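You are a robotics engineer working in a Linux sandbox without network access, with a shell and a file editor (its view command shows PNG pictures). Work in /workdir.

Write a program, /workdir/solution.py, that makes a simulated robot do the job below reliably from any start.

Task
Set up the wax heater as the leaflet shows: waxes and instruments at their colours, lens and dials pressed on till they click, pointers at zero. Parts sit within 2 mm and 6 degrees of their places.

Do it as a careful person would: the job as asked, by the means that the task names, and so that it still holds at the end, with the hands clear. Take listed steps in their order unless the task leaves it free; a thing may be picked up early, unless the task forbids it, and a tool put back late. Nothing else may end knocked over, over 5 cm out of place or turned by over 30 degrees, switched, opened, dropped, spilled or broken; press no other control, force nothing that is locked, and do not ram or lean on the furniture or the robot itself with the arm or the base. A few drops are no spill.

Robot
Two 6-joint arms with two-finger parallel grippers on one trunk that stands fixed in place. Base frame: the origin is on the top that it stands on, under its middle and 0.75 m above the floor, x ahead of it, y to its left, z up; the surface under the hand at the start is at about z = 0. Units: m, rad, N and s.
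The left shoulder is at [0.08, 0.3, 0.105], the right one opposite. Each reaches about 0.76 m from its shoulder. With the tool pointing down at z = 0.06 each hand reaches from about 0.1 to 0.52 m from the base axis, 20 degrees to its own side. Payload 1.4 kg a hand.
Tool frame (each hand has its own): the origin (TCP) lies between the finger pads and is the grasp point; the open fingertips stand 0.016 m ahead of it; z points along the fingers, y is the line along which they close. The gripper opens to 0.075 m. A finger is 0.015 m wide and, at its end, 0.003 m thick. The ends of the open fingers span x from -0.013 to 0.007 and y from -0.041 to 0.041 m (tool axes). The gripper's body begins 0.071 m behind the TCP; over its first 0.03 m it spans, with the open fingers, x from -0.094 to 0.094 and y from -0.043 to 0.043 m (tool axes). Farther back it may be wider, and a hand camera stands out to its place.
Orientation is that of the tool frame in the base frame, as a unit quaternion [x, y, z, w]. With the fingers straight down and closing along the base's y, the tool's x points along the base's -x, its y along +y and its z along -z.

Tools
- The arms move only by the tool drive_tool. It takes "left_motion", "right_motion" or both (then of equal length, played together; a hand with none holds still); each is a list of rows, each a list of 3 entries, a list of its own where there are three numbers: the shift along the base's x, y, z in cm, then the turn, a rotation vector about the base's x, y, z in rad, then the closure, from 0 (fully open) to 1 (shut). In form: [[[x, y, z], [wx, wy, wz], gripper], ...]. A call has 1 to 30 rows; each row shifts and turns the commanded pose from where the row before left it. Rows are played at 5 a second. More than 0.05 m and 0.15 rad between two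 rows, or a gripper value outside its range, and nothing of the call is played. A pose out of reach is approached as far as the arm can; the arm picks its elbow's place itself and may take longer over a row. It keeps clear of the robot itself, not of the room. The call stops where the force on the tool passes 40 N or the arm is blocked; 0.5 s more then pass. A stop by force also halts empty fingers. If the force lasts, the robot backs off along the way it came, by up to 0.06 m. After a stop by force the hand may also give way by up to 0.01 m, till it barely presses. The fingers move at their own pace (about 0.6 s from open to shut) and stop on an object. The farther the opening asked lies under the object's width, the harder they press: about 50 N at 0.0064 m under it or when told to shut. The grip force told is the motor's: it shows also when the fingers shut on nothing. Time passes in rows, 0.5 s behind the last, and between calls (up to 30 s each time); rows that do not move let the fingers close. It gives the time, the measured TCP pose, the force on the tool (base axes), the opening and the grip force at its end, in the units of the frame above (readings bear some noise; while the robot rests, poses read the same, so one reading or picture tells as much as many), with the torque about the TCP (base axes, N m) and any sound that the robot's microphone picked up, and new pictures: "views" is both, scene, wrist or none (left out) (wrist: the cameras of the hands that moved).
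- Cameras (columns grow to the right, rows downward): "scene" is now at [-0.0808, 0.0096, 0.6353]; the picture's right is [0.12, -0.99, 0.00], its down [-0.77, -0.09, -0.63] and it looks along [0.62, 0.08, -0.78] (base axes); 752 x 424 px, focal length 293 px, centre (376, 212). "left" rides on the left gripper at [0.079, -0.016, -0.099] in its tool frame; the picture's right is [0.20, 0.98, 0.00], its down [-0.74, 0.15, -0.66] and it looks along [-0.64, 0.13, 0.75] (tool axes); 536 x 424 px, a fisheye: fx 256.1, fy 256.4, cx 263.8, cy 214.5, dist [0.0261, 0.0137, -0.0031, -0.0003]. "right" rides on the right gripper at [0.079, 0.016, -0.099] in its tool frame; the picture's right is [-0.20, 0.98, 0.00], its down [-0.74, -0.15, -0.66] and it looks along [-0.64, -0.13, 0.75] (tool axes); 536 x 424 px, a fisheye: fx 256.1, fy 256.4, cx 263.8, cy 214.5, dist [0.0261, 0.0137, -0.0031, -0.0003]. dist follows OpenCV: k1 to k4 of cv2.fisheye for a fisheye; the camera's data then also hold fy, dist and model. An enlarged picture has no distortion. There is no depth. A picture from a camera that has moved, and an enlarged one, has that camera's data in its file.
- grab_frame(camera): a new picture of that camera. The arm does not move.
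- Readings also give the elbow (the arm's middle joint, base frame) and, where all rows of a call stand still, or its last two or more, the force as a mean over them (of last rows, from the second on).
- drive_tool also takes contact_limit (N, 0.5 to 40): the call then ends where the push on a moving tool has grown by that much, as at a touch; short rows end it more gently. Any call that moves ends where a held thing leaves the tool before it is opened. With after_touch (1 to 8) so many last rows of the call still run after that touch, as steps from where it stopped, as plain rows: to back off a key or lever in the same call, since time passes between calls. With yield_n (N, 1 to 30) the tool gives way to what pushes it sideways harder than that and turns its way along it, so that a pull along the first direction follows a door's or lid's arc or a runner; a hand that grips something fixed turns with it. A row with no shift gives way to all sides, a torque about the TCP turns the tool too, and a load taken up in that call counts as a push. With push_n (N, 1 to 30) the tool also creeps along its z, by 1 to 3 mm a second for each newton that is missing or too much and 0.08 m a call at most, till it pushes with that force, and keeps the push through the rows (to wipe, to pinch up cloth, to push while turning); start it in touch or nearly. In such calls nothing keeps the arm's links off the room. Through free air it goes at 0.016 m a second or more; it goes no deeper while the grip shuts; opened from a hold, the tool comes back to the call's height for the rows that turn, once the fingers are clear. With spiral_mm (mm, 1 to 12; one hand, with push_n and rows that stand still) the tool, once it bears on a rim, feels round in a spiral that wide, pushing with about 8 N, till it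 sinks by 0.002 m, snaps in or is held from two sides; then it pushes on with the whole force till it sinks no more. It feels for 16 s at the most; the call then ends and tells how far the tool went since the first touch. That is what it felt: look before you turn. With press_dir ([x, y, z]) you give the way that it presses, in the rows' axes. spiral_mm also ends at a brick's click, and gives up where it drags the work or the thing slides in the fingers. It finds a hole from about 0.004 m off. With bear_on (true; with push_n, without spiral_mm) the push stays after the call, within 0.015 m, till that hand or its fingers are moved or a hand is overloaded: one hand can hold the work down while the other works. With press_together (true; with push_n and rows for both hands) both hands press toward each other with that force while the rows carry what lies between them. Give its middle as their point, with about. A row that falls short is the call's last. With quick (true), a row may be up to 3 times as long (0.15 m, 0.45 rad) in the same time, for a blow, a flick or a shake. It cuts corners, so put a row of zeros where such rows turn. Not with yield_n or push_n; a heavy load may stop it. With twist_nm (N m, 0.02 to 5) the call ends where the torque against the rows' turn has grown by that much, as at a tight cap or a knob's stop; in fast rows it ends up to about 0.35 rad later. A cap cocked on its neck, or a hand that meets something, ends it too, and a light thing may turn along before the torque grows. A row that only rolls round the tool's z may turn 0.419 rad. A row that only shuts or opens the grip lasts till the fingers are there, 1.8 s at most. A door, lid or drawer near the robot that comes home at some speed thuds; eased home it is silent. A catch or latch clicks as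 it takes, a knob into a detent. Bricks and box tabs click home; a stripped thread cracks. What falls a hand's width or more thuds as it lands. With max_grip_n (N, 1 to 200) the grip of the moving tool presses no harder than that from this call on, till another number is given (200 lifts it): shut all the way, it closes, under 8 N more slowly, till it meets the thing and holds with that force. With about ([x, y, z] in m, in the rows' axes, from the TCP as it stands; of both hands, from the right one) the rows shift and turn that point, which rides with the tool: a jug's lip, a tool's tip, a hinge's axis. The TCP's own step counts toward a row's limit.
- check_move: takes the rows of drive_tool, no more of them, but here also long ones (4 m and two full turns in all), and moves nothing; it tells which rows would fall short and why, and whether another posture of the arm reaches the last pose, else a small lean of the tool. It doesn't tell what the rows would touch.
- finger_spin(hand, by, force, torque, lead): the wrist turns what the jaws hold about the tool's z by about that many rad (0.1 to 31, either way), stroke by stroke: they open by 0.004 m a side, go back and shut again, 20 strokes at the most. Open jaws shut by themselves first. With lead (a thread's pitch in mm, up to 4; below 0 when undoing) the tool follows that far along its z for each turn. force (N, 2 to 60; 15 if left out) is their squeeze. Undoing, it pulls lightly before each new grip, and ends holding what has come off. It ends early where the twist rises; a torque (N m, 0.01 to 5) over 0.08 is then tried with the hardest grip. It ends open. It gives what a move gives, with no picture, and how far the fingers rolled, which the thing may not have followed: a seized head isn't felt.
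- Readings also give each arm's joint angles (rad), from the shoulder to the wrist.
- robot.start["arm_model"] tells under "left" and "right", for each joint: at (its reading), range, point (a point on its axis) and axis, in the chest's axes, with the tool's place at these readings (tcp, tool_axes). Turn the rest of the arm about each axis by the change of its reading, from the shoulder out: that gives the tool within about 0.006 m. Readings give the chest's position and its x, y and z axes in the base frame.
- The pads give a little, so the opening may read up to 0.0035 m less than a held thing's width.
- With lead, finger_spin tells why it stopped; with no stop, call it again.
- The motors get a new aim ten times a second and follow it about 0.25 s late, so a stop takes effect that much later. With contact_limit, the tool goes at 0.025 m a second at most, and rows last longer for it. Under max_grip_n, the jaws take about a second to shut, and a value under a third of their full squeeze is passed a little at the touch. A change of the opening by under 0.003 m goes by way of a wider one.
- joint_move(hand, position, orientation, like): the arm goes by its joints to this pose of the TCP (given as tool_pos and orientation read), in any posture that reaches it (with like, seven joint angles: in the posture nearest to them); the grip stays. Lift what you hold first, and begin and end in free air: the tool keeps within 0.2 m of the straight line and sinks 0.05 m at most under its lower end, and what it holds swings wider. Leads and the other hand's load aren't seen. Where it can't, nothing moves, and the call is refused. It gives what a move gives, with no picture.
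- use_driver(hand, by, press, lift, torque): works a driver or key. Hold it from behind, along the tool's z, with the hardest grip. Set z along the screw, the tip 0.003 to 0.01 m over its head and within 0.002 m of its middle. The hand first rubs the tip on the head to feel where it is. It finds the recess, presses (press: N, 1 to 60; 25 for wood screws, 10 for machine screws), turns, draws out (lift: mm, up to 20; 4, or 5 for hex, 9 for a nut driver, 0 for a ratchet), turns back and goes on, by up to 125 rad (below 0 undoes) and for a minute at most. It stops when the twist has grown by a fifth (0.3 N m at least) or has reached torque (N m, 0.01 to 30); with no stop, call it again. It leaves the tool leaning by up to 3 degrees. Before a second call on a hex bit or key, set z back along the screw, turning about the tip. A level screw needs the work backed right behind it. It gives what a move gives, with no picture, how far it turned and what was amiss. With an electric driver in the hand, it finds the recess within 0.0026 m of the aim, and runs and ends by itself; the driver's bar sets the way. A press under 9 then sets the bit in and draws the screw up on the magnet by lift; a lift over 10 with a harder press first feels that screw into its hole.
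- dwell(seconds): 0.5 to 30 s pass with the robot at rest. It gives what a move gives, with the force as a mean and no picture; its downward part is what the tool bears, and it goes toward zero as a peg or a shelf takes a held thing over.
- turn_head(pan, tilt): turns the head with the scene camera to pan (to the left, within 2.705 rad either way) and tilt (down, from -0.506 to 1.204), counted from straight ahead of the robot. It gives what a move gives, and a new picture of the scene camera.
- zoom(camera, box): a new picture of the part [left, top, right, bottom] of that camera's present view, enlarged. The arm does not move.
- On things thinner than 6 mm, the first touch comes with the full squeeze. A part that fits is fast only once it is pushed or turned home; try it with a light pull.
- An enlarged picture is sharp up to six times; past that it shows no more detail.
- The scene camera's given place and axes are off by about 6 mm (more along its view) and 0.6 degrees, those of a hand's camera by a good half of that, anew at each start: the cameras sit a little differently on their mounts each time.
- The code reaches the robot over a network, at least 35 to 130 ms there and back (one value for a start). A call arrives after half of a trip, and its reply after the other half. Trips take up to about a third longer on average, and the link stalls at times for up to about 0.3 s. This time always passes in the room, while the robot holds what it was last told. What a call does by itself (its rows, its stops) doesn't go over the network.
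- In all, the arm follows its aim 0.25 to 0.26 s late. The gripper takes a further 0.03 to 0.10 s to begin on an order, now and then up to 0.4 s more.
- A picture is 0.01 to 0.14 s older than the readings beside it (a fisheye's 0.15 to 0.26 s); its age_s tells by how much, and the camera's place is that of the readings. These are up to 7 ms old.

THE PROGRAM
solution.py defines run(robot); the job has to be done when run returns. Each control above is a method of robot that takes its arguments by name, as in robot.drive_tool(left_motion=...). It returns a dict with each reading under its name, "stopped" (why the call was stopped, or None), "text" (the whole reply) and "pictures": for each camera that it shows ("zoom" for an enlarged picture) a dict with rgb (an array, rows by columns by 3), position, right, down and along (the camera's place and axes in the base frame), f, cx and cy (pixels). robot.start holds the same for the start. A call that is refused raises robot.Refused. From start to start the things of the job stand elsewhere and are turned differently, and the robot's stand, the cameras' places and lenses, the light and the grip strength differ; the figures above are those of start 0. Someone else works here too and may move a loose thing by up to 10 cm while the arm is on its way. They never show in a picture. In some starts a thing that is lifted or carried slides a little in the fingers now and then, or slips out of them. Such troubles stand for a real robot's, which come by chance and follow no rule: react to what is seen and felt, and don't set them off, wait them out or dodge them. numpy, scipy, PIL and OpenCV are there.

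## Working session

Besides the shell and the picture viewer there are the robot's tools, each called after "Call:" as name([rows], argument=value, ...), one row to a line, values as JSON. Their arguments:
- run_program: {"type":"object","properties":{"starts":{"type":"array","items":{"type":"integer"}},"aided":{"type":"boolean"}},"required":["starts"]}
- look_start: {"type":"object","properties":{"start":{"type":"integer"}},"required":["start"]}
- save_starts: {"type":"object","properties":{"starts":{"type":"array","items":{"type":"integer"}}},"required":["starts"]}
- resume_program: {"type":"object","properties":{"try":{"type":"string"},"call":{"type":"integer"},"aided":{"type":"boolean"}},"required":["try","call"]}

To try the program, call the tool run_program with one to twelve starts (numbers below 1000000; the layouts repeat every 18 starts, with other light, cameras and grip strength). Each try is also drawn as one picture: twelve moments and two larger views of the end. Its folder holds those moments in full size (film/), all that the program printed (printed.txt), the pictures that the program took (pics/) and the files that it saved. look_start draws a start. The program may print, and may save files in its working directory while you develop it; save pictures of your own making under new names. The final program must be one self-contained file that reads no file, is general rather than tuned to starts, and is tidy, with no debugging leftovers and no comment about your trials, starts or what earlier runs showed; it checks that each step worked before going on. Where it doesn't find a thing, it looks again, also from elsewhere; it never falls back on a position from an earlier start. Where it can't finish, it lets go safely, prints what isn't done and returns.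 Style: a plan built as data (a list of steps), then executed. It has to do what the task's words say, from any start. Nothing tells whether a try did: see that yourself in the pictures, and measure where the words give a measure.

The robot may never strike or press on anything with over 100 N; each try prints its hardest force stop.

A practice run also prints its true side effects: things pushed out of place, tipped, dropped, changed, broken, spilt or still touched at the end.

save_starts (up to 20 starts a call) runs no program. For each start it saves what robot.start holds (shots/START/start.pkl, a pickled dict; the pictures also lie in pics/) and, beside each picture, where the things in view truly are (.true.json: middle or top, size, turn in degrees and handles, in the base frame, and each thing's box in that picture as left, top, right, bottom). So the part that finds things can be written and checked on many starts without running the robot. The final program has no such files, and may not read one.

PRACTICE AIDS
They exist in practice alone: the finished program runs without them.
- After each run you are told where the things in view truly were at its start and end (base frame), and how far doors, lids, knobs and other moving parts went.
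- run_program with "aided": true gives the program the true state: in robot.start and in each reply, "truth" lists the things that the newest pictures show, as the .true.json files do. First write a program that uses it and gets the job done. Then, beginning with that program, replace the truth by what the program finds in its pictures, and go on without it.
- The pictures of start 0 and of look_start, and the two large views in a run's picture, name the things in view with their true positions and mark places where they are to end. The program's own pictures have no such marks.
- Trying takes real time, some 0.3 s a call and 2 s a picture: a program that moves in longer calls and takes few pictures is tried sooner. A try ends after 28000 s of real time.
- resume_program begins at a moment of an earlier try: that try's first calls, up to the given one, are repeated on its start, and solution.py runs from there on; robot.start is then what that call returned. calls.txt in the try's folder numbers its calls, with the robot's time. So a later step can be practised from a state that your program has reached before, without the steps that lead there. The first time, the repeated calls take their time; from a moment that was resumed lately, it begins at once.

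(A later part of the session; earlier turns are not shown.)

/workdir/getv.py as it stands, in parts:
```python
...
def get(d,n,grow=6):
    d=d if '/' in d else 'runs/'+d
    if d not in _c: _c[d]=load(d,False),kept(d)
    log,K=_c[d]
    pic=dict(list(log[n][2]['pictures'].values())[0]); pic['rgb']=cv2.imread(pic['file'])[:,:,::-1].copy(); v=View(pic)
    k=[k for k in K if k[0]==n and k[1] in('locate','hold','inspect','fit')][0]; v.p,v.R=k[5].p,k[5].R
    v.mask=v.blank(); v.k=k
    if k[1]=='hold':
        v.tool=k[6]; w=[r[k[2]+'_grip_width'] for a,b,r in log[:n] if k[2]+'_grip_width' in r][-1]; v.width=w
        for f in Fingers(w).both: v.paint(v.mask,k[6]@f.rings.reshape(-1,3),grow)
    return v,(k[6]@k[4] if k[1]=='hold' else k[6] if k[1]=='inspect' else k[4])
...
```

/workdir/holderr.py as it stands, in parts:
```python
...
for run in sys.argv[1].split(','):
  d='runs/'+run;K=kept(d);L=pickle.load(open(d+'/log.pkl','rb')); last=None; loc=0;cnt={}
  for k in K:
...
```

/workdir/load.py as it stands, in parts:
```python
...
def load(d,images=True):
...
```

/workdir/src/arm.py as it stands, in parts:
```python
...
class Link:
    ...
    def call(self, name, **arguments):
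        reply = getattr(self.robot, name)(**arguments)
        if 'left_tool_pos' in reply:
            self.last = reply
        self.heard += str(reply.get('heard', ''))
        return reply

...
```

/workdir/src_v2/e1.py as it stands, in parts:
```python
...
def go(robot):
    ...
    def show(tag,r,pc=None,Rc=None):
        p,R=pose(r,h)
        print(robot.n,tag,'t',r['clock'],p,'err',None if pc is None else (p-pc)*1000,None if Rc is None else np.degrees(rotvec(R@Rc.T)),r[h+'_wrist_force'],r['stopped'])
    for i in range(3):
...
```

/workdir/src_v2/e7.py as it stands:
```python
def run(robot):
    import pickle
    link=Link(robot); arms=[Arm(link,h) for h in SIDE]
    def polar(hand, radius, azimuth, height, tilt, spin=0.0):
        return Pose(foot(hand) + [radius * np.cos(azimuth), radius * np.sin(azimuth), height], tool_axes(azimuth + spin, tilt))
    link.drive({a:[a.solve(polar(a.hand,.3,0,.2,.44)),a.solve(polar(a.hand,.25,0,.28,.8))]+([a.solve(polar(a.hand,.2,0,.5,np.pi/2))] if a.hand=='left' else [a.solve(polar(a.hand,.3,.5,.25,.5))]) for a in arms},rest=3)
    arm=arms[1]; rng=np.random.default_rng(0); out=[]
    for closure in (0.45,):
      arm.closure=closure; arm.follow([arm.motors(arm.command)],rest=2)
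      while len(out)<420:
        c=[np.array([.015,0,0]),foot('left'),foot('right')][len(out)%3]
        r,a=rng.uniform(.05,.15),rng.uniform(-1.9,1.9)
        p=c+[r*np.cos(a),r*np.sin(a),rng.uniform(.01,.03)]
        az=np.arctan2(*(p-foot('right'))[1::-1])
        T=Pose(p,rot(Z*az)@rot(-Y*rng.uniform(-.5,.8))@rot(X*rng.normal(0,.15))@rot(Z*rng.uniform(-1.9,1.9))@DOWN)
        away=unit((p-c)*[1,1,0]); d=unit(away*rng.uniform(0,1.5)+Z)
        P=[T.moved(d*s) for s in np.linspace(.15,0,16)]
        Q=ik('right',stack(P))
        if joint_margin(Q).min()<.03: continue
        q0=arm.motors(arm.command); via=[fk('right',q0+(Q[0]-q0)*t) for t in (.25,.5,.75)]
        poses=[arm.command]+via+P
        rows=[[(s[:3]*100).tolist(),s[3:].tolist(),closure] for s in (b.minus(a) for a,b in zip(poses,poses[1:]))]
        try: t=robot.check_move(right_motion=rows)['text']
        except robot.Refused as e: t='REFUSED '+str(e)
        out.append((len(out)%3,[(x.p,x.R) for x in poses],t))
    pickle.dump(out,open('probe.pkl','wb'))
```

Call:
run_program(starts=[0,1,3,4,5,6], aided=true)

```text
start 0: the program ran to its end; ended at 989 s after 628 calls; force stops 0; side effects: none; picture: runs/014_start0/film.png
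truly, at the start (base frame, m): wax heater middle [0.368, 0.068, 0.028], turned -92.0 degrees; steel wax pot middle [0.55, 0.464, 0.019], turned -121.0 degrees; red wax plug middle [0.139, 0.2, 0.013], turned -113.0 degrees; clear pot lid middle [0.538, 0.358, 0.012], turned 107.0 degrees; steel wax pot middle [0.291, 0.277, 0.027], turned -174.0 degrees; pink wax plug middle [0.45, 0.45, 0.021], turned -88.0 degrees; clear pot lid middle [0.352, 0.512, 0.012], turned 170.0 degrees; steel wax pot middle [0.452, 0.278, 0.027], turned 165.0 degrees; blue wax plug middle [0.284, 0.482, 0.017], turned 132.0 degrees; clear pot lid middle [0.157, 0.117, 0.012], turned 74.0 degrees; steel wax pot middle [0.205, 0.01, 0.019], turned 44.0 degrees; green wax plug middle [0.078, 0.464, 0.013], turned 28.0 degrees; clear pot lid middle [0.34, 0.365, 0.02], turned -93.0 degrees; instrument stand middle [0.495, -0.398, 0.015], turned -129.0 degrees; orange waxing instrument middle [0.455, -0.21, 0.062], turned -90.0 degrees; purple waxing instrument middle [0.455, -0.28, 0.062], turned -90.0 degrees
truly, at the end (base frame, m): wax heater middle [0.368, 0.068, 0.028], turned -92.0 degrees; steel wax pot middle [0.368, -0.01, 0.043], turned 163.0 degrees; red wax plug middle [0.373, 0.147, 0.041], turned -130.0 degrees; clear pot lid middle [0.369, 0.043, 0.068], turned 46.0 degrees; steel wax pot middle [0.369, 0.043, 0.043], turned 142.0 degrees; pink wax plug middle [0.37, 0.093, 0.041], turned -135.0 degrees; clear pot lid middle [0.367, -0.01, 0.068], turned 49.0 degrees; steel wax pot middle [0.372, 0.146, 0.043], turned 134.0 degrees; blue wax plug middle [0.367, 0.043, 0.041], turned 7.0 degrees; clear pot lid middle [0.372, 0.146, 0.068], turned 87.0 degrees; steel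 wax pot middle [0.371, 0.094, 0.043], turned -15.0 degrees; clear pot lid middle [0.37, 0.094, 0.068], turned -155.0 degrees; instrument stand middle [0.42, 0.066, 0.061], turned -92.0 degrees; orange waxing instrument middle [0.421, 0.102, 0.106], turned -61.0 degrees; purple waxing instrument middle [0.42, 0.066, 0.106], turned -62.0 degrees; teal waxing instrument middle [0.42, 0.03, 0.106], turned -55.0 degrees
The wax heater is set up.

start 1: the program ran to its end; ended at 779 s after 537 calls; force stops 0; side effects: none; picture: runs/014_start1/film.png
truly, at the start (base frame, m): wax heater middle [0.371, -0.14, 0.028], turned -91.0 degrees; steel wax pot middle [0.384, 0.192, 0.027], turned 143.0 degrees; red wax plug middle [0.538, 0.251, 0.013], turned -84.0 degrees; clear pot lid middle [0.357, -0.001, 0.015], turned -10.0 degrees; steel wax pot middle [0.369, 0.09, 0.027], turned -141.0 degrees; pink wax plug middle [0.505, 0.167, 0.013], turned -12.0 degrees; clear pot lid middle [0.306, 0.147, 0.02], turned -95.0 degrees; steel wax pot middle [0.376, 0.308, 0.019], turned -54.0 degrees; blue wax plug middle [0.148, 0.248, 0.013], turned -56.0 degrees; clear pot lid middle [0.472, 0.247, 0.02], turned 44.0 degrees; steel wax pot middle [0.453, 0.082, 0.027], turned -84.0 degrees; green wax plug middle [0.213, -0.047, 0.013], turned -2.0 degrees; clear pot lid middle [0.123, -0.025, 0.012], turned 6.0 degrees; instrument stand middle [0.155, -0.164, 0.015], turned -125.0 degrees; orange waxing instrument middle [0.455, -0.41, 0.062], turned -90.0 degrees; purple waxing instrument middle [0.455, -0.48, 0.062], turned -90.0 degrees
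truly, at the end (base frame, m): wax heater middle [0.371, -0.14, 0.028], turned -91.0 degrees; steel wax pot middle [0.371, -0.218, 0.043], turned 142.0 degrees; red wax plug middle [0.373, -0.061, 0.041], turned -85.0 degrees; clear pot lid middle [0.374, -0.061, 0.068], turned 36.0 degrees; steel wax pot middle [0.374, -0.061, 0.043], turned -141.0 degrees; pink wax plug middle [0.372, -0.114, 0.041], turned -57.0 degrees; clear pot lid middle [0.372, -0.166, 0.068], turned 6.0 degrees; steel wax pot middle [0.373, -0.166, 0.043], turned -84.0 degrees; blue wax plug middle [0.373, -0.166, 0.041], turned 123.0 degrees; clear pot lid middle [0.372, -0.218, 0.068], turned 29.0 degrees; steel wax pot middle [0.373, -0.114, 0.043], turned -131.0 degrees; green wax plug middle [0.371, -0.217, 0.041], turned -45.0 degrees; clear pot lid middle [0.373, -0.114, 0.068], turned -9.0 degrees; instrument stand middle [0.423, -0.141, 0.061], turned -91.0 degrees; orange waxing instrument middle [0.423, -0.105, 0.106], turned -46.0 degrees; purple waxing instrument middle [0.423, -0.142, 0.106], turned -8.0 degrees
The wax heater is set up.

start 3: the program ran to its end; ended at 1004 s after 678 calls; force stops 0; side effects: none; picture: runs/014_start3/film.png
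truly, at the start (base frame, m): wax heater middle [0.385, 0.008, 0.028], turned -92.0 degrees; red wax plug middle [0.52, 0.376, 0.013], turned 85.0 degrees; steel wax pot middle [0.436, 0.47, 0.019], turned 139.0 degrees; pink wax plug middle [0.333, 0.45, 0.013], turned 179.0 degrees; clear pot lid middle [0.245, -0.004, 0.012], turned 98.0 degrees; steel wax pot middle [0.277, 0.32, 0.027], turned -165.0 degrees; blue wax plug middle [0.545, 0.296, 0.013], turned 61.0 degrees; clear pot lid middle [0.254, 0.1, 0.012], turned 145.0 degrees; steel wax pot middle [0.179, 0.13, 0.019], turned 151.0 degrees; green wax plug middle [0.339, 0.231, 0.021], turned 28.0 degrees; clear pot lid middle [0.371, 0.367, 0.02], turned 69.0 degrees; instrument stand middle [0.38, -0.437, 0.015], turned 3.0 degrees; orange waxing instrument middle [0.433, -0.256, 0.062], turned -91.0 degrees; purple waxing instrument middle [0.432, -0.326, 0.062], turned -91.0 degrees; teal waxing instrument middle [0.434, -0.186, 0.062], turned -91.0 degrees; heater dial middle [0.246, -0.213, 0.016], turned -23.0 degrees
truly, at the end (base frame, m): wax heater middle [0.385, 0.007, 0.028], turned -92.0 degrees; steel wax pot middle [0.384, -0.071, 0.043], turned 161.0 degrees; red wax plug middle [0.392, 0.086, 0.041], turned 100.0 degrees; clear pot lid middle [0.384, -0.072, 0.068], turned 99.0 degrees; steel wax pot middle [0.386, -0.018, 0.043], turned 77.0 degrees; pink wax plug middle [0.389, 0.034, 0.041], turned -172.0 degrees; clear pot lid middle [0.389, 0.034, 0.068], turned 140.0 degrees; steel wax pot middle [0.388, 0.034, 0.043], turned 132.0 degrees; blue wax plug middle [0.388, -0.018, 0.041], turned 15.0 degrees; clear pot lid middle [0.39, 0.086, 0.068], turned 143.0 degrees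; steel wax pot middle [0.391, 0.085, 0.043], turned 179.0 degrees; green wax plug middle [0.385, -0.072, 0.041], turned 26.0 degrees; clear pot lid middle [0.386, -0.019, 0.068], turned 7.0 degrees; instrument stand middle [0.438, 0.005, 0.061], turned -92.0 degrees; orange waxing instrument middle [0.439, 0.041, 0.106], turned -50.0 degrees; purple waxing instrument middle [0.438, 0.005, 0.106], turned -89.0 degrees
The wax heater is set up.

start 4: the program ran to its end; ended at 218 s after 178 calls; force stops 0; side effects: none; picture: runs/014_start4/film.png
truly, at the start (base frame, m): wax heater middle [0.315, 0.015, 0.028], turned -90.0 degrees; steel wax pot middle [0.423, 0.416, 0.027], turned -90.0 degrees; red wax plug middle [0.511, 0.356, 0.013], turned -12.0 degrees; steel wax pot middle [0.455, 0.291, 0.023], turned 82.0 degrees; pink wax plug middle [0.334, 0.342, 0.021], turned -53.0 degrees; clear pot lid middle [0.211, 0.196, 0.02], turned -29.0 degrees; steel wax pot middle [0.112, 0.436, 0.019], turned -12.0 degrees; blue wax plug middle [0.425, -0.015, 0.013], turned 120.0 degrees; clear pot lid middle [0.493, 0.468, 0.012], turned 115.0 degrees; steel wax pot middle [0.237, 0.263, 0.027], turned -9.0 degrees; green wax plug middle [0.197, 0.04, 0.013], turned 46.0 degrees; clear pot lid middle [0.282, 0.185, 0.02], turned 94.0 degrees; instrument stand middle [0.525, -0.273, 0.015], turned -95.0 degrees; orange waxing instrument middle [0.405, -0.26, 0.062], turned -90.0 degrees; purple waxing instrument middle [0.405, -0.33, 0.062], turned -90.0 degrees; teal waxing instrument middle [0.405, -0.19, 0.062], turned -90.0 degrees
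truly, at the end (base frame, m): wax heater middle [0.315, 0.015, 0.028], turned -90.0 degrees; steel wax pot middle [0.318, -0.011, 0.043], turned -148.0 degrees; red wax plug middle [0.511, 0.356, 0.013], turned -12.0 degrees; clear pot lid middle [0.189, 0.368, 0.02], turned -33.0 degrees; steel wax pot middle [0.317, 0.04, 0.043], turned 66.0 degrees; pink wax plug middle [0.334, 0.342, 0.021], turned -53.0 degrees; clear pot lid middle [0.211, 0.196, 0.02], turned -29.0 degrees; steel wax pot middle [0.112, 0.436, 0.019], turned -12.0 degrees; blue wax plug middle [0.425, -0.015, 0.013], turned 120.0 degrees; clear pot lid middle [0.493, 0.468, 0.012], turned 115.0 degrees; steel wax pot middle [0.317, 0.092, 0.043], turned 81.0 degrees; green wax plug middle [0.197, 0.04, 0.013], turned 46.0 degrees; clear pot lid middle [0.282, 0.185, 0.02], turned 94.0 degrees; instrument stand middle [0.525, -0.273, 0.015], turned -95.0 degrees; orange waxing instrument middle [0.405, -0.26, 0.062], turned -90.0 degrees; purple waxing instrument middle [0.405, -0.33, 0.062], turned -90.0 degrees
Stopped: gave up on the pot in the green well
Not done: pot in the green well, red wax in its pot, pink wax in its pot, blue wax in its pot, green wax in its pot, lid on the red wax, lid on the pink wax, lid on the blue wax, lid on the green wax, lens on the lamp, left dial at zero, right dial at zero, stand in its frame, orange instrument in its ring, purple instrument in its ring, teal instrument in its ring

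start 5: the program ran to its end; ended at 727 s after 468 calls; force stops 0; side effects: none; picture: runs/014_start5/film.png
truly, at the start (base frame, m): wax heater middle [0.35, -0.142, 0.028], turned -94.0 degrees; steel wax pot middle [0.472, -0.186, 0.019], turned -70.0 degrees; red wax plug middle [0.31, 0.245, 0.021], turned 135.0 degrees; clear pot lid middle [0.298, 0.35, 0.012], turned 74.0 degrees; steel wax pot middle [0.317, 0.012, 0.027], turned 113.0 degrees; pink wax plug middle [0.518, 0.175, 0.013], turned 90.0 degrees; clear pot lid middle [0.16, -0.111, 0.012], turned 147.0 degrees; steel wax pot middle [0.103, 0.114, 0.019], turned 35.0 degrees; blue wax plug middle [0.521, 0.221, 0.013], turned 85.0 degrees; clear pot lid middle [0.186, 0.167, 0.012], turned -71.0 degrees; steel wax pot middle [0.408, 0.19, 0.027], turned 40.0 degrees; green wax plug middle [0.218, -0.115, 0.013], turned -2.0 degrees; clear pot lid middle [0.38, 0.279, 0.016], turned 78.0 degrees; instrument stand middle [0.478, -0.574, 0.011], turned 172.0 degrees; orange waxing instrument middle [0.455, -0.41, 0.062], turned -90.0 degrees; purple waxing instrument middle [0.455, -0.48, 0.062], turned -90.0 degrees
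truly, at the end (base frame, m): wax heater middle [0.35, -0.142, 0.028], turned -94.0 degrees; steel wax pot middle [0.354, -0.116, 0.043], turned -87.0 degrees; red wax plug middle [0.358, -0.065, 0.041], turned 178.0 degrees; clear pot lid middle [0.347, -0.22, 0.068], turned -48.0 degrees; steel wax pot middle [0.357, -0.065, 0.043], turned 110.0 degrees; pink wax plug middle [0.355, -0.118, 0.041], turned -91.0 degrees; clear pot lid middle [0.357, -0.064, 0.068], turned 174.0 degrees; steel wax pot middle [0.351, -0.169, 0.043], turned -30.0 degrees; blue wax plug middle [0.35, -0.168, 0.041], turned -146.0 degrees; clear pot lid middle [0.354, -0.116, 0.068], turned -104.0 degrees; steel wax pot middle [0.348, -0.22, 0.043], turned -70.0 degrees; green wax plug middle [0.346, -0.22, 0.041], turned -81.0 degrees; clear pot lid middle [0.35, -0.169, 0.068], turned -81.0 degrees; instrument stand middle [0.478, -0.574, 0.011], turned 172.0 degrees; orange waxing instrument middle [0.455, -0.41, 0.062], turned -90.0 degrees; purple waxing instrument middle [0.455, -0.48, 0.062], turned -90.0 degrees
Stopped: gave up on the stand in its frame
Not done: stand in its frame, orange instrument in its ring, purple instrument in its ring, teal instrument in its ring

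start 6: the program ran to its end; ended at 538 s after 363 calls; force stops 0; side effects: none; picture: runs/014_start6/film.png
truly, at the start (base frame, m): wax heater middle [0.402, -0.223, 0.028], turned -94.0 degrees; steel wax pot middle [0.32, 0.019, 0.027], turned -162.0 degrees; red wax plug middle [0.404, -0.069, 0.021], turned 0.0 degrees; clear pot lid middle [0.116, 0.15, 0.012], turned -3.0 degrees; steel wax pot middle [0.274, 0.223, 0.019], turned -178.0 degrees; pink wax plug middle [0.272, -0.078, 0.021], turned 90.0 degrees; clear pot lid middle [0.111, -0.114, 0.012], turned 26.0 degrees; steel wax pot middle [0.196, -0.171, 0.019], turned 59.0 degrees; blue wax plug middle [0.481, -0.036, 0.021], turned 32.0 degrees; clear pot lid middle [0.566, 0.149, 0.012], turned 72.0 degrees; steel wax pot middle [0.508, 0.017, 0.023], turned 9.0 degrees; green wax plug middle [0.09, 0.043, 0.013], turned -78.0 degrees; clear pot lid middle [0.218, -0.331, 0.012], turned 68.0 degrees; instrument stand middle [0.523, -0.571, 0.015], turned 106.0 degrees; orange waxing instrument middle [0.434, -0.535, 0.062], turned -83.0 degrees; purple waxing instrument middle [0.443, -0.605, 0.062], turned -83.0 degrees
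truly, at the end (base frame, m): wax heater middle [0.402, -0.223, 0.028], turned -94.0 degrees; steel wax pot middle [0.41, -0.145, 0.043], turned 179.0 degrees; red wax plug middle [0.411, -0.145, 0.041], turned -31.0 degrees; clear pot lid middle [0.407, -0.196, 0.068], turned -62.0 degrees; steel wax pot middle [0.403, -0.249, 0.043], turned 163.0 degrees; clear pot lid middle [0.403, -0.249, 0.068], turned 6.0 degrees; steel wax pot middle [0.407, -0.197, 0.043], turned 145.0 degrees; blue wax plug middle [0.404, -0.249, 0.041], turned -1.0 degrees; clear pot lid middle [0.399, -0.3, 0.068], turned 10.0 degrees; steel wax pot middle [0.399, -0.301, 0.043], turned 34.0 degrees; clear pot lid middle [0.41, -0.145, 0.068], turned 139.0 degrees; instrument stand middle [0.523, -0.571, 0.015], turned 106.0 degrees; orange waxing instrument middle [0.434, -0.535, 0.062], turned -83.0 degrees; purple waxing instrument middle [0.443, -0.605, 0.062], turned -83.0 degrees; teal waxing instrument middle [0.426, -0.466, 0.062], turned -83.0 degrees; heater dial middle [0.237, -0.461, 0.016], turned -118.0 degrees
Stopped: gave up on the lens on the lamp
Not done: lens on the lamp, left dial at zero, right dial at zero, stand in its frame, orange instrument in its ring, purple instrument in its ring, teal instrument in its ring
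```

```bash
cd /workdir; for s in 0 1 3 4 5 6; do echo "== $s"; grep -E "TROUBLE|Trace|cpu|askew|sweep" runs/014_start$s/out.txt | cut -c1-140 | uniq -c -f1 | head -14; done
```

```text
== 0
      1 [37] sweep [ 100. -400.   10.] 
      1 [40] sweep [100. 400.  10.] plug:0.77(76,461,1.0)
      1 [96] TROUBLE stopped in row 2 (left hand): the held thing left the tool; the commanded pose is now the measured one
      1 [97] TROUBLE the pot is not in the hand
      2 [356] TROUBLE the lens does not stay in place
      1 [574]   askew 0.707 [ -2.2  -0.9  -1.3 -10.9  10.   -1.3]
      1 [575]   askew 0.838 [  2.7   1.9   7.5  14.  -21.    2.9]
      1 [580]   askew 0.651 [ -9.7   4.    6.1  57.5 172.3  -8.3]
      1 [585]   askew 0.831 [ 4.8  2.   6.7  9.6 -9.5 -2.2]
      1 [620]   askew 0.705 [ -0.5  -1.3  -0.3 -28.9   4.5  16.5]
      1 [628] cpu 101 MB 333
== 1
      1 [37] sweep [ 100. -400.   10.] lens:0.91(141,-360,1.0)
      1 [454]   askew 0.682 [  2.2   0.6   2.3  38.  -37.9  -5.9]
      1 [537] cpu 70.2 MB 339
== 3
      1 [38] sweep [100. 400.  10.] pot:0.76(150,329,1.0)
      1 [393]   askew 0.901 [  -0.7   -1.2    1.7 -161.5   99.9   -2.2]
      1 [546]   askew 0.757 [ -9.8   0.1   6.3  38.4 252.7  -5.1]
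      1 [549]   askew 0.642 [ -8.6   2.1  11.8  34.8 174.2  -5.4]
      1 [552]   askew 0.728 [  2.3  -6.3  27.7 180.3 -54.9   2.8]
      1 [667]   askew 0.826 [ -2.3   2.3  -3.  193.6 201.2  -1.9]
      1 [668]   askew 0.765 [  0.5  -1.    2.3 -35.9  13.5 -10.9]
      1 [678] cpu 117 MB 335
== 4
      1 [37] sweep [ 100. -400.   10.] 
      1 [40] sweep [100. 400.  10.] pot:0.73(115,438,1.0)
     10 [132] TROUBLE out of reach
      1 [178] cpu 31.1 MB 320
== 5
      1 [334]   askew 0.674 [ 0.3 -0.2 -0.8 -4.9 -4.  -1.6]
      1 [338]   askew 0.648 [-4.3  3.  -2.8 41.3 22.2 -6.4]
     10 [467] TROUBLE no way to reach it
      1 [468] cpu 111 MB 327
== 6
      1 [263] TROUBLE the hand is held up
     10 [362] TROUBLE no way to reach it
      1 [363] cpu 60.4 MB 304
```

View /workdir/runs/014_start0/film.png

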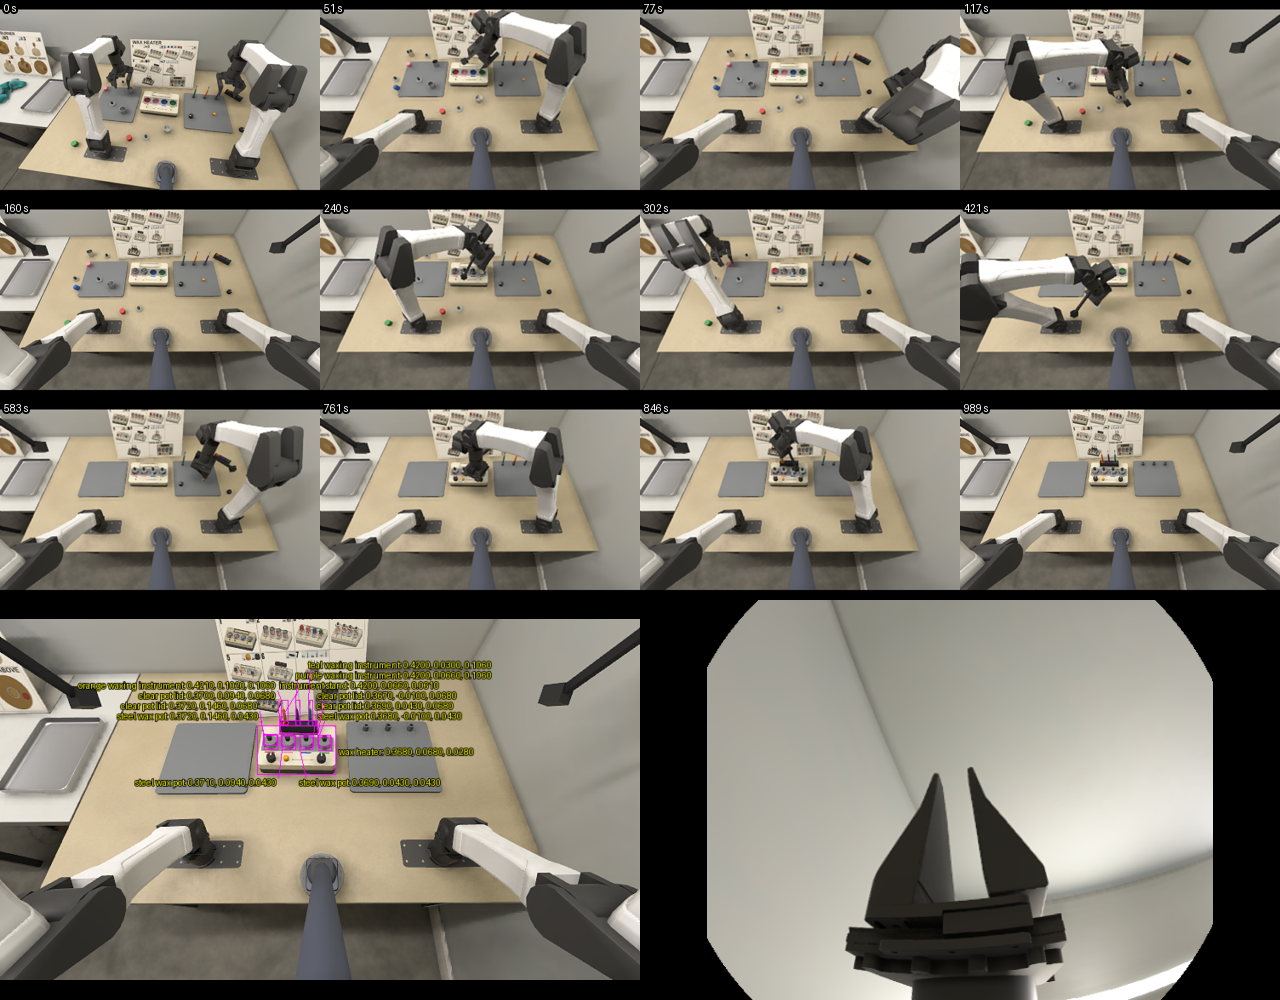

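```bash
cd /workdir && cat > ev.py <<'E'
# usage: ev.py RUN a b : out.txt lines and calls between call numbers
import sys,re,pickle
d='runs/'+sys.argv[1]; a,b=int(sys.argv[2]),int(sys.argv[3])
for l in open(d+'/out.txt'):
    m=re.match(r'\[(\d+)\]',l)
    if m and a<=int(m[1])<=b and ('settle' not in l or len(sys.argv)>4): print(re.sub(r'\s+',' ',l)[:int(sys.argv[5]) if len(sys.argv)>5 else 150])
if len(sys.argv)>4 and 'c' in sys.argv[4]:
    L=pickle.load(open(d+'/log.pkl','rb'))
    for n in range(a,min(b+1,len(L))):
        name,k,r=L[n]; h='right' if 'right_motion' in k else 'left'
        if name!='zoom': print(n,name,h,len(k.get(h+'_motion',[])),r.get(h+'_tool_pos'),r.get(h+'_wrist_force'),r.get(h+'_grip_width'),r.get('heard',''),[l[-130:] for l in r['text'].split('\n') if 'reach,' in l or 'short' in l or 'stopped' in l])
E
python3 ev.py 014_start4 126 138 c; echo; python3 ev.py 014_start6 255 268 s;  python3 ev.py 014_start6 14 14 s 900; python3 ev.py 014_start6 362 362 | head -3; echo; python3 ev.py 014_start0 338 400 | head -50
```

```text
[126] locate pot 0.843 [ 0.2 -0.8 -0.3] 1 True 
[131] move left 3.11 last [116.6 435.8 0.4] [9, 10] 
[132] TROUBLE out of reach 
[132] STEP pot in the green well 202 
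[136] move left 3.11 last [116.6 435.8 0.4] [9, 10] 
[137] TROUBLE out of reach 
[137] STEP pot in the green well 203 
127 check_move left 6 None None None  ['no clear posture reaches the last pose from here; it does with the tool turned by [-0.244, -0.07, -0.035] rad about the base axes)']
128 check_move left 6 None None None  ['d; no clear posture reaches the last pose from here; it does with the tool turned by [-0.262, -0.07, 0.0] rad about the base axes)']
129 check_move left 6 None None None  [", 6 (row 3: the arm would meet the robot's body; short by 0.007 m and 0.541 rad; another posture of the arm reaches the last pose)"]
130 check_move left 6 None None None  ['d; no clear posture reaches the last pose from here; it does with the tool turned by [-0.262, 0.0, 0.052] rad about the base axes)']
131 check_move left 6 None None None  ["w 3 (row 3: the arm would meet the robot's body; short by 0.011 m and 0.681 rad; another posture of the arm reaches the last pose)"]
132 drive_tool left 23 [0.1053, 0.3989, 0.0908] [0.3, 0.4, 0.4] 0.0659  ["t of reach, approached as far as the arm can: row 13 (row 13: the arm would meet the robot's body; short by 0.001 m and 0.122 rad)"]
133 check_move left 6 None None None  ['; no clear posture reaches the last pose from here; it does with the tool turned by [-0.262, -0.052, 0.0] rad about the base axes)']
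134 check_move left 6 None None None  [", 6 (row 1: the arm would meet the robot's body; short by 0.004 m and 0.244 rad; another posture of the arm reaches the last pose)"]
135 check_move left 6 None None None  ['d; no clear posture reaches the last pose from here; it does with the tool turned by [-0.262, 0.0, 0.052] rad about the base axes)']
136 check_move left 6 None None None  [", 3 (row 1: the arm would meet the robot's body; short by 0.005 m and 0.367 rad; another posture of the arm reaches the last pose)"]
137 drive_tool left 11 [0.1053, 0.3989, 0.0907] [-0.2, 0.3, 1.5] 0.0659  ["out of reach, approached as far as the arm can: row 1 (row 1: the arm would meet the robot's body; short by 0.001 m and 0.122 rad)"]
138 check_move left 6 None None None  ['; no clear posture reaches the last pose from here; it does with the tool turned by [-0.262, -0.052, 0.0] rad about the base axes)']

[257] locate lid 0.64 [-2.1 0.4 0.7] 1 True 
[260] settle [ 0.2 0.2 -8.5] 
[261] settle [ 0.2 0.3 -8.5] 
[262] settle [ 0.6 0.5 -7.1] 
[263] settle [ 0.7 0.5 -7.1] 
[263] TROUBLE the hand is held up 
[264] STEP lid on the pink wax 378 
[265] move right 2.35 last [108.4 150.7 4.9] [10, 10] 
[267] locate lid 0.64 [ 1.2 -0.7 -0.6] 1 True 
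[14] survey [ 401.5 -222.3 0. ] lens:0.97(224,-611,1.0) inst:0.96(442,-604,1.0) inst:0.95(435,-535,1.0) inst:0.95(427,-466,1.0) stan:0.80(523,-571,1.0) plug:0.90(481,-36,1.0) dial:0.89(238,-461,1.0) dial:0.89(330,-634,1.0) plug:0.89(404,-69,1.0) plug:0.87(272,-78,1.0) pot:0.83(320,19,1.0) plug:0.80(91,44,1.0) lid:0.75(564,148,1.0) pot:0.73(196,-171,1.0) pot:0.71(274,223,1.0) lid:0.67(116,150,1.0) pot:0.67(508,17,0.9) lid:0.62(218,-330,1.0) lid:0.59(111,-114,1.0) 
[362] locate lens 0.903 [-6.4 -7.9 -3.2] 1 True 
[362] TROUBLE no way to reach it 
[362] STEP lens on the lamp 528 

[341] heater 0.924 0.628 [ 0.3 1.2 0.9 -2.7 2.4 1. ] 
[342] seated lid on the green wax 0.745 1 1 [-0.2 -0.4 0.2 -4.5 -1.9 -0.1] 
[342] STEP lens on the lamp 531 
[342] move right 5.39 last [ 335.3 -253. 8. ] [9, 10] 
[346] locate lens 0.898 [-4.7 -4.3 -3.1] 1 True 
[348] locate lens 0.895 [ 0.6 -1.9 0.1] 0.932 False 
[348] move right 7.64 last [ 330.9 -261.4 5.6] [1, 19] 
[350] locate lens 0.91 [0. 1.6 4.1] 1 True 
[350] move right 4.78 last [ 332. -257.6 9. ] [10, 10] 
[352] locate lens 0.903 [ 0.5 -1.4 -3.5] 0.935 False 
[352] move right 7.11 last [ 331.3 -261.2 6. ] [1, 19] 
[354] locate lens 0.917 [-0.1 1.9 2.9] 1 True 
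[354] move right 5.2 last [ 332.2 -257.1 8.2] [9, 10] 
[356] locate lens 0.901 [ 0.1 -1.8 -3. ] 0.934 False 
[356] move right 7.51 last [ 331.2 -261.1 5.7] [1, 19] 
[356] TROUBLE the lens does not stay in place 
[356] STEP lens on the lamp 566 
[356] move right 7.51 last [ 331.2 -261.1 5.7] [1, 19] 
[358] locate lens 0.903 [-0.1 1.5 2.9] 1 True 
[358] move right 5.42 last [ 332.2 -257.4 7.9] [9, 10] 
[360] locate lens 0.899 [ 0.1 -1.1 -2.6] 0.937 False 
[360] move right 7.35 last [ 331.2 -260.7 5.8] [1, 19] 
[362] locate lens 0.898 [0.1 0.7 3.2] 1 True 
[362] move right 5.14 last [ 332.3 -257.9 8.3] [9, 10] 
[364] locate lens 0.913 [ 0.2 -1.5 -2.7] 0.936 False 
[364] move right 6.81 last [ 331.3 -261.6 6.1] [0, 19] 
[366] locate lens 0.904 [-1.1 1.1 1.9] 1 True 
[366] move right 5.93 last [ 331.4 -258.3 7.4] [9, 10] 
[368] locate lens 0.896 [ 1.4 -0.8 -2.1] 0.936 False 
[368] move right 7.21 last [ 331.6 -261.2 5.8] [0, 19] 
[368] TROUBLE the lens does not stay in place 
[368] STEP lens on the lamp 600 
[368] move right 7.21 last [ 331.6 -261.2 5.8] [0, 19] 
[370] locate lens 0.897 [-0.7 0.8 2.4] 1 True 
[370] move right 5.66 last [ 332. -258.3 7.7] [9, 10] 
[372] locate lens 0.893 [ 0.7 1. -0.2] 1 True 
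[377] gripped 14.9 49.7 
[380] hold 0.902 [ 0. -0.1 2.3 10.5 -2.2 1.7] 14.9 
[381] heater 0.817 0.669 [-4.7 3.4 -1.2 11.6 7.7 -1.7] 
[383] heater 0.786 0.631 [ 0.4 -0.3 -0.7 2.8 0.2 -1.7] 
[387] down [-0. 1. 9.1 -0.4 -2.7 -1.9] [-1.5, -0.5, -0.5] 
[388] down [ 1.2 1.7 4.4 6.8 -2.1 -2.3] [0.6, 0.8, 3.1] 
[389] down [ 0.7 -0.8 -1.1 -5.6 0.3 1.5] [1.2, 0.7, 5.9] snap 
[393] heater 0.792 0.689 [-0.5 0.1 -0.6 8. 6.1 1.7] 
[394] seated lens on the lamp 0.777 1 0.765 [ -0.1 -0. -0.2 8. -31. -0.4] 
[394] STEP left dial at zero 644 
[394] move left 4.2 last [ 305.9 -119.2 7.8] [9, 10] 
[398] locate dial 0.74 [ 2.9 -2.4 5.3] 1 True 
[400] locate dial 0.708 [1.4 0.5 0.3] 1 True 
```

```bash
cd /workdir; ls; wc -l src/*.py; ls runs | tail -20
```

```text
aimerr.py
ed.py
ev.py
getv.py
holderr.py
lab.py
lib.py
load.py
meas.py
mk.sh
mock.py
old
pics
py.py
runs
shots
show.py
solution.py
src
src_v1
src_v2
start0
t_plan.py
t_slide.py
t_survey.py
tile.py
   182 src/arm.py
    91 src/cam.py
    41 src/dev.py
    31 src/e1.py
    57 src/e2.py
    79 src/e3.py
    45 src/e4.py
    23 src/e5.py
    20 src/e6.py
    27 src/e7.py
    34 src/eh.py
   155 src/fit.py
    51 src/heater.py
   287 src/job.py
   156 src/kin.py
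   111 src/motion.py
    83 src/parts.py
   233 src/plan.py
   126 src/shapes.py
   258 src/sight.py
    84 src/space.py
   288 src/survey.py
    64 src/turned.py
  2526 total
008_start1
008_start2
008_start3
008_start4
008_start5
008_start6
008_start7
008_start8
009_start0
009_start3
010_start2
011_start2
012_start2
013_start2
014_start0
014_start1
014_start3
014_start4
014_start5
014_start6
```

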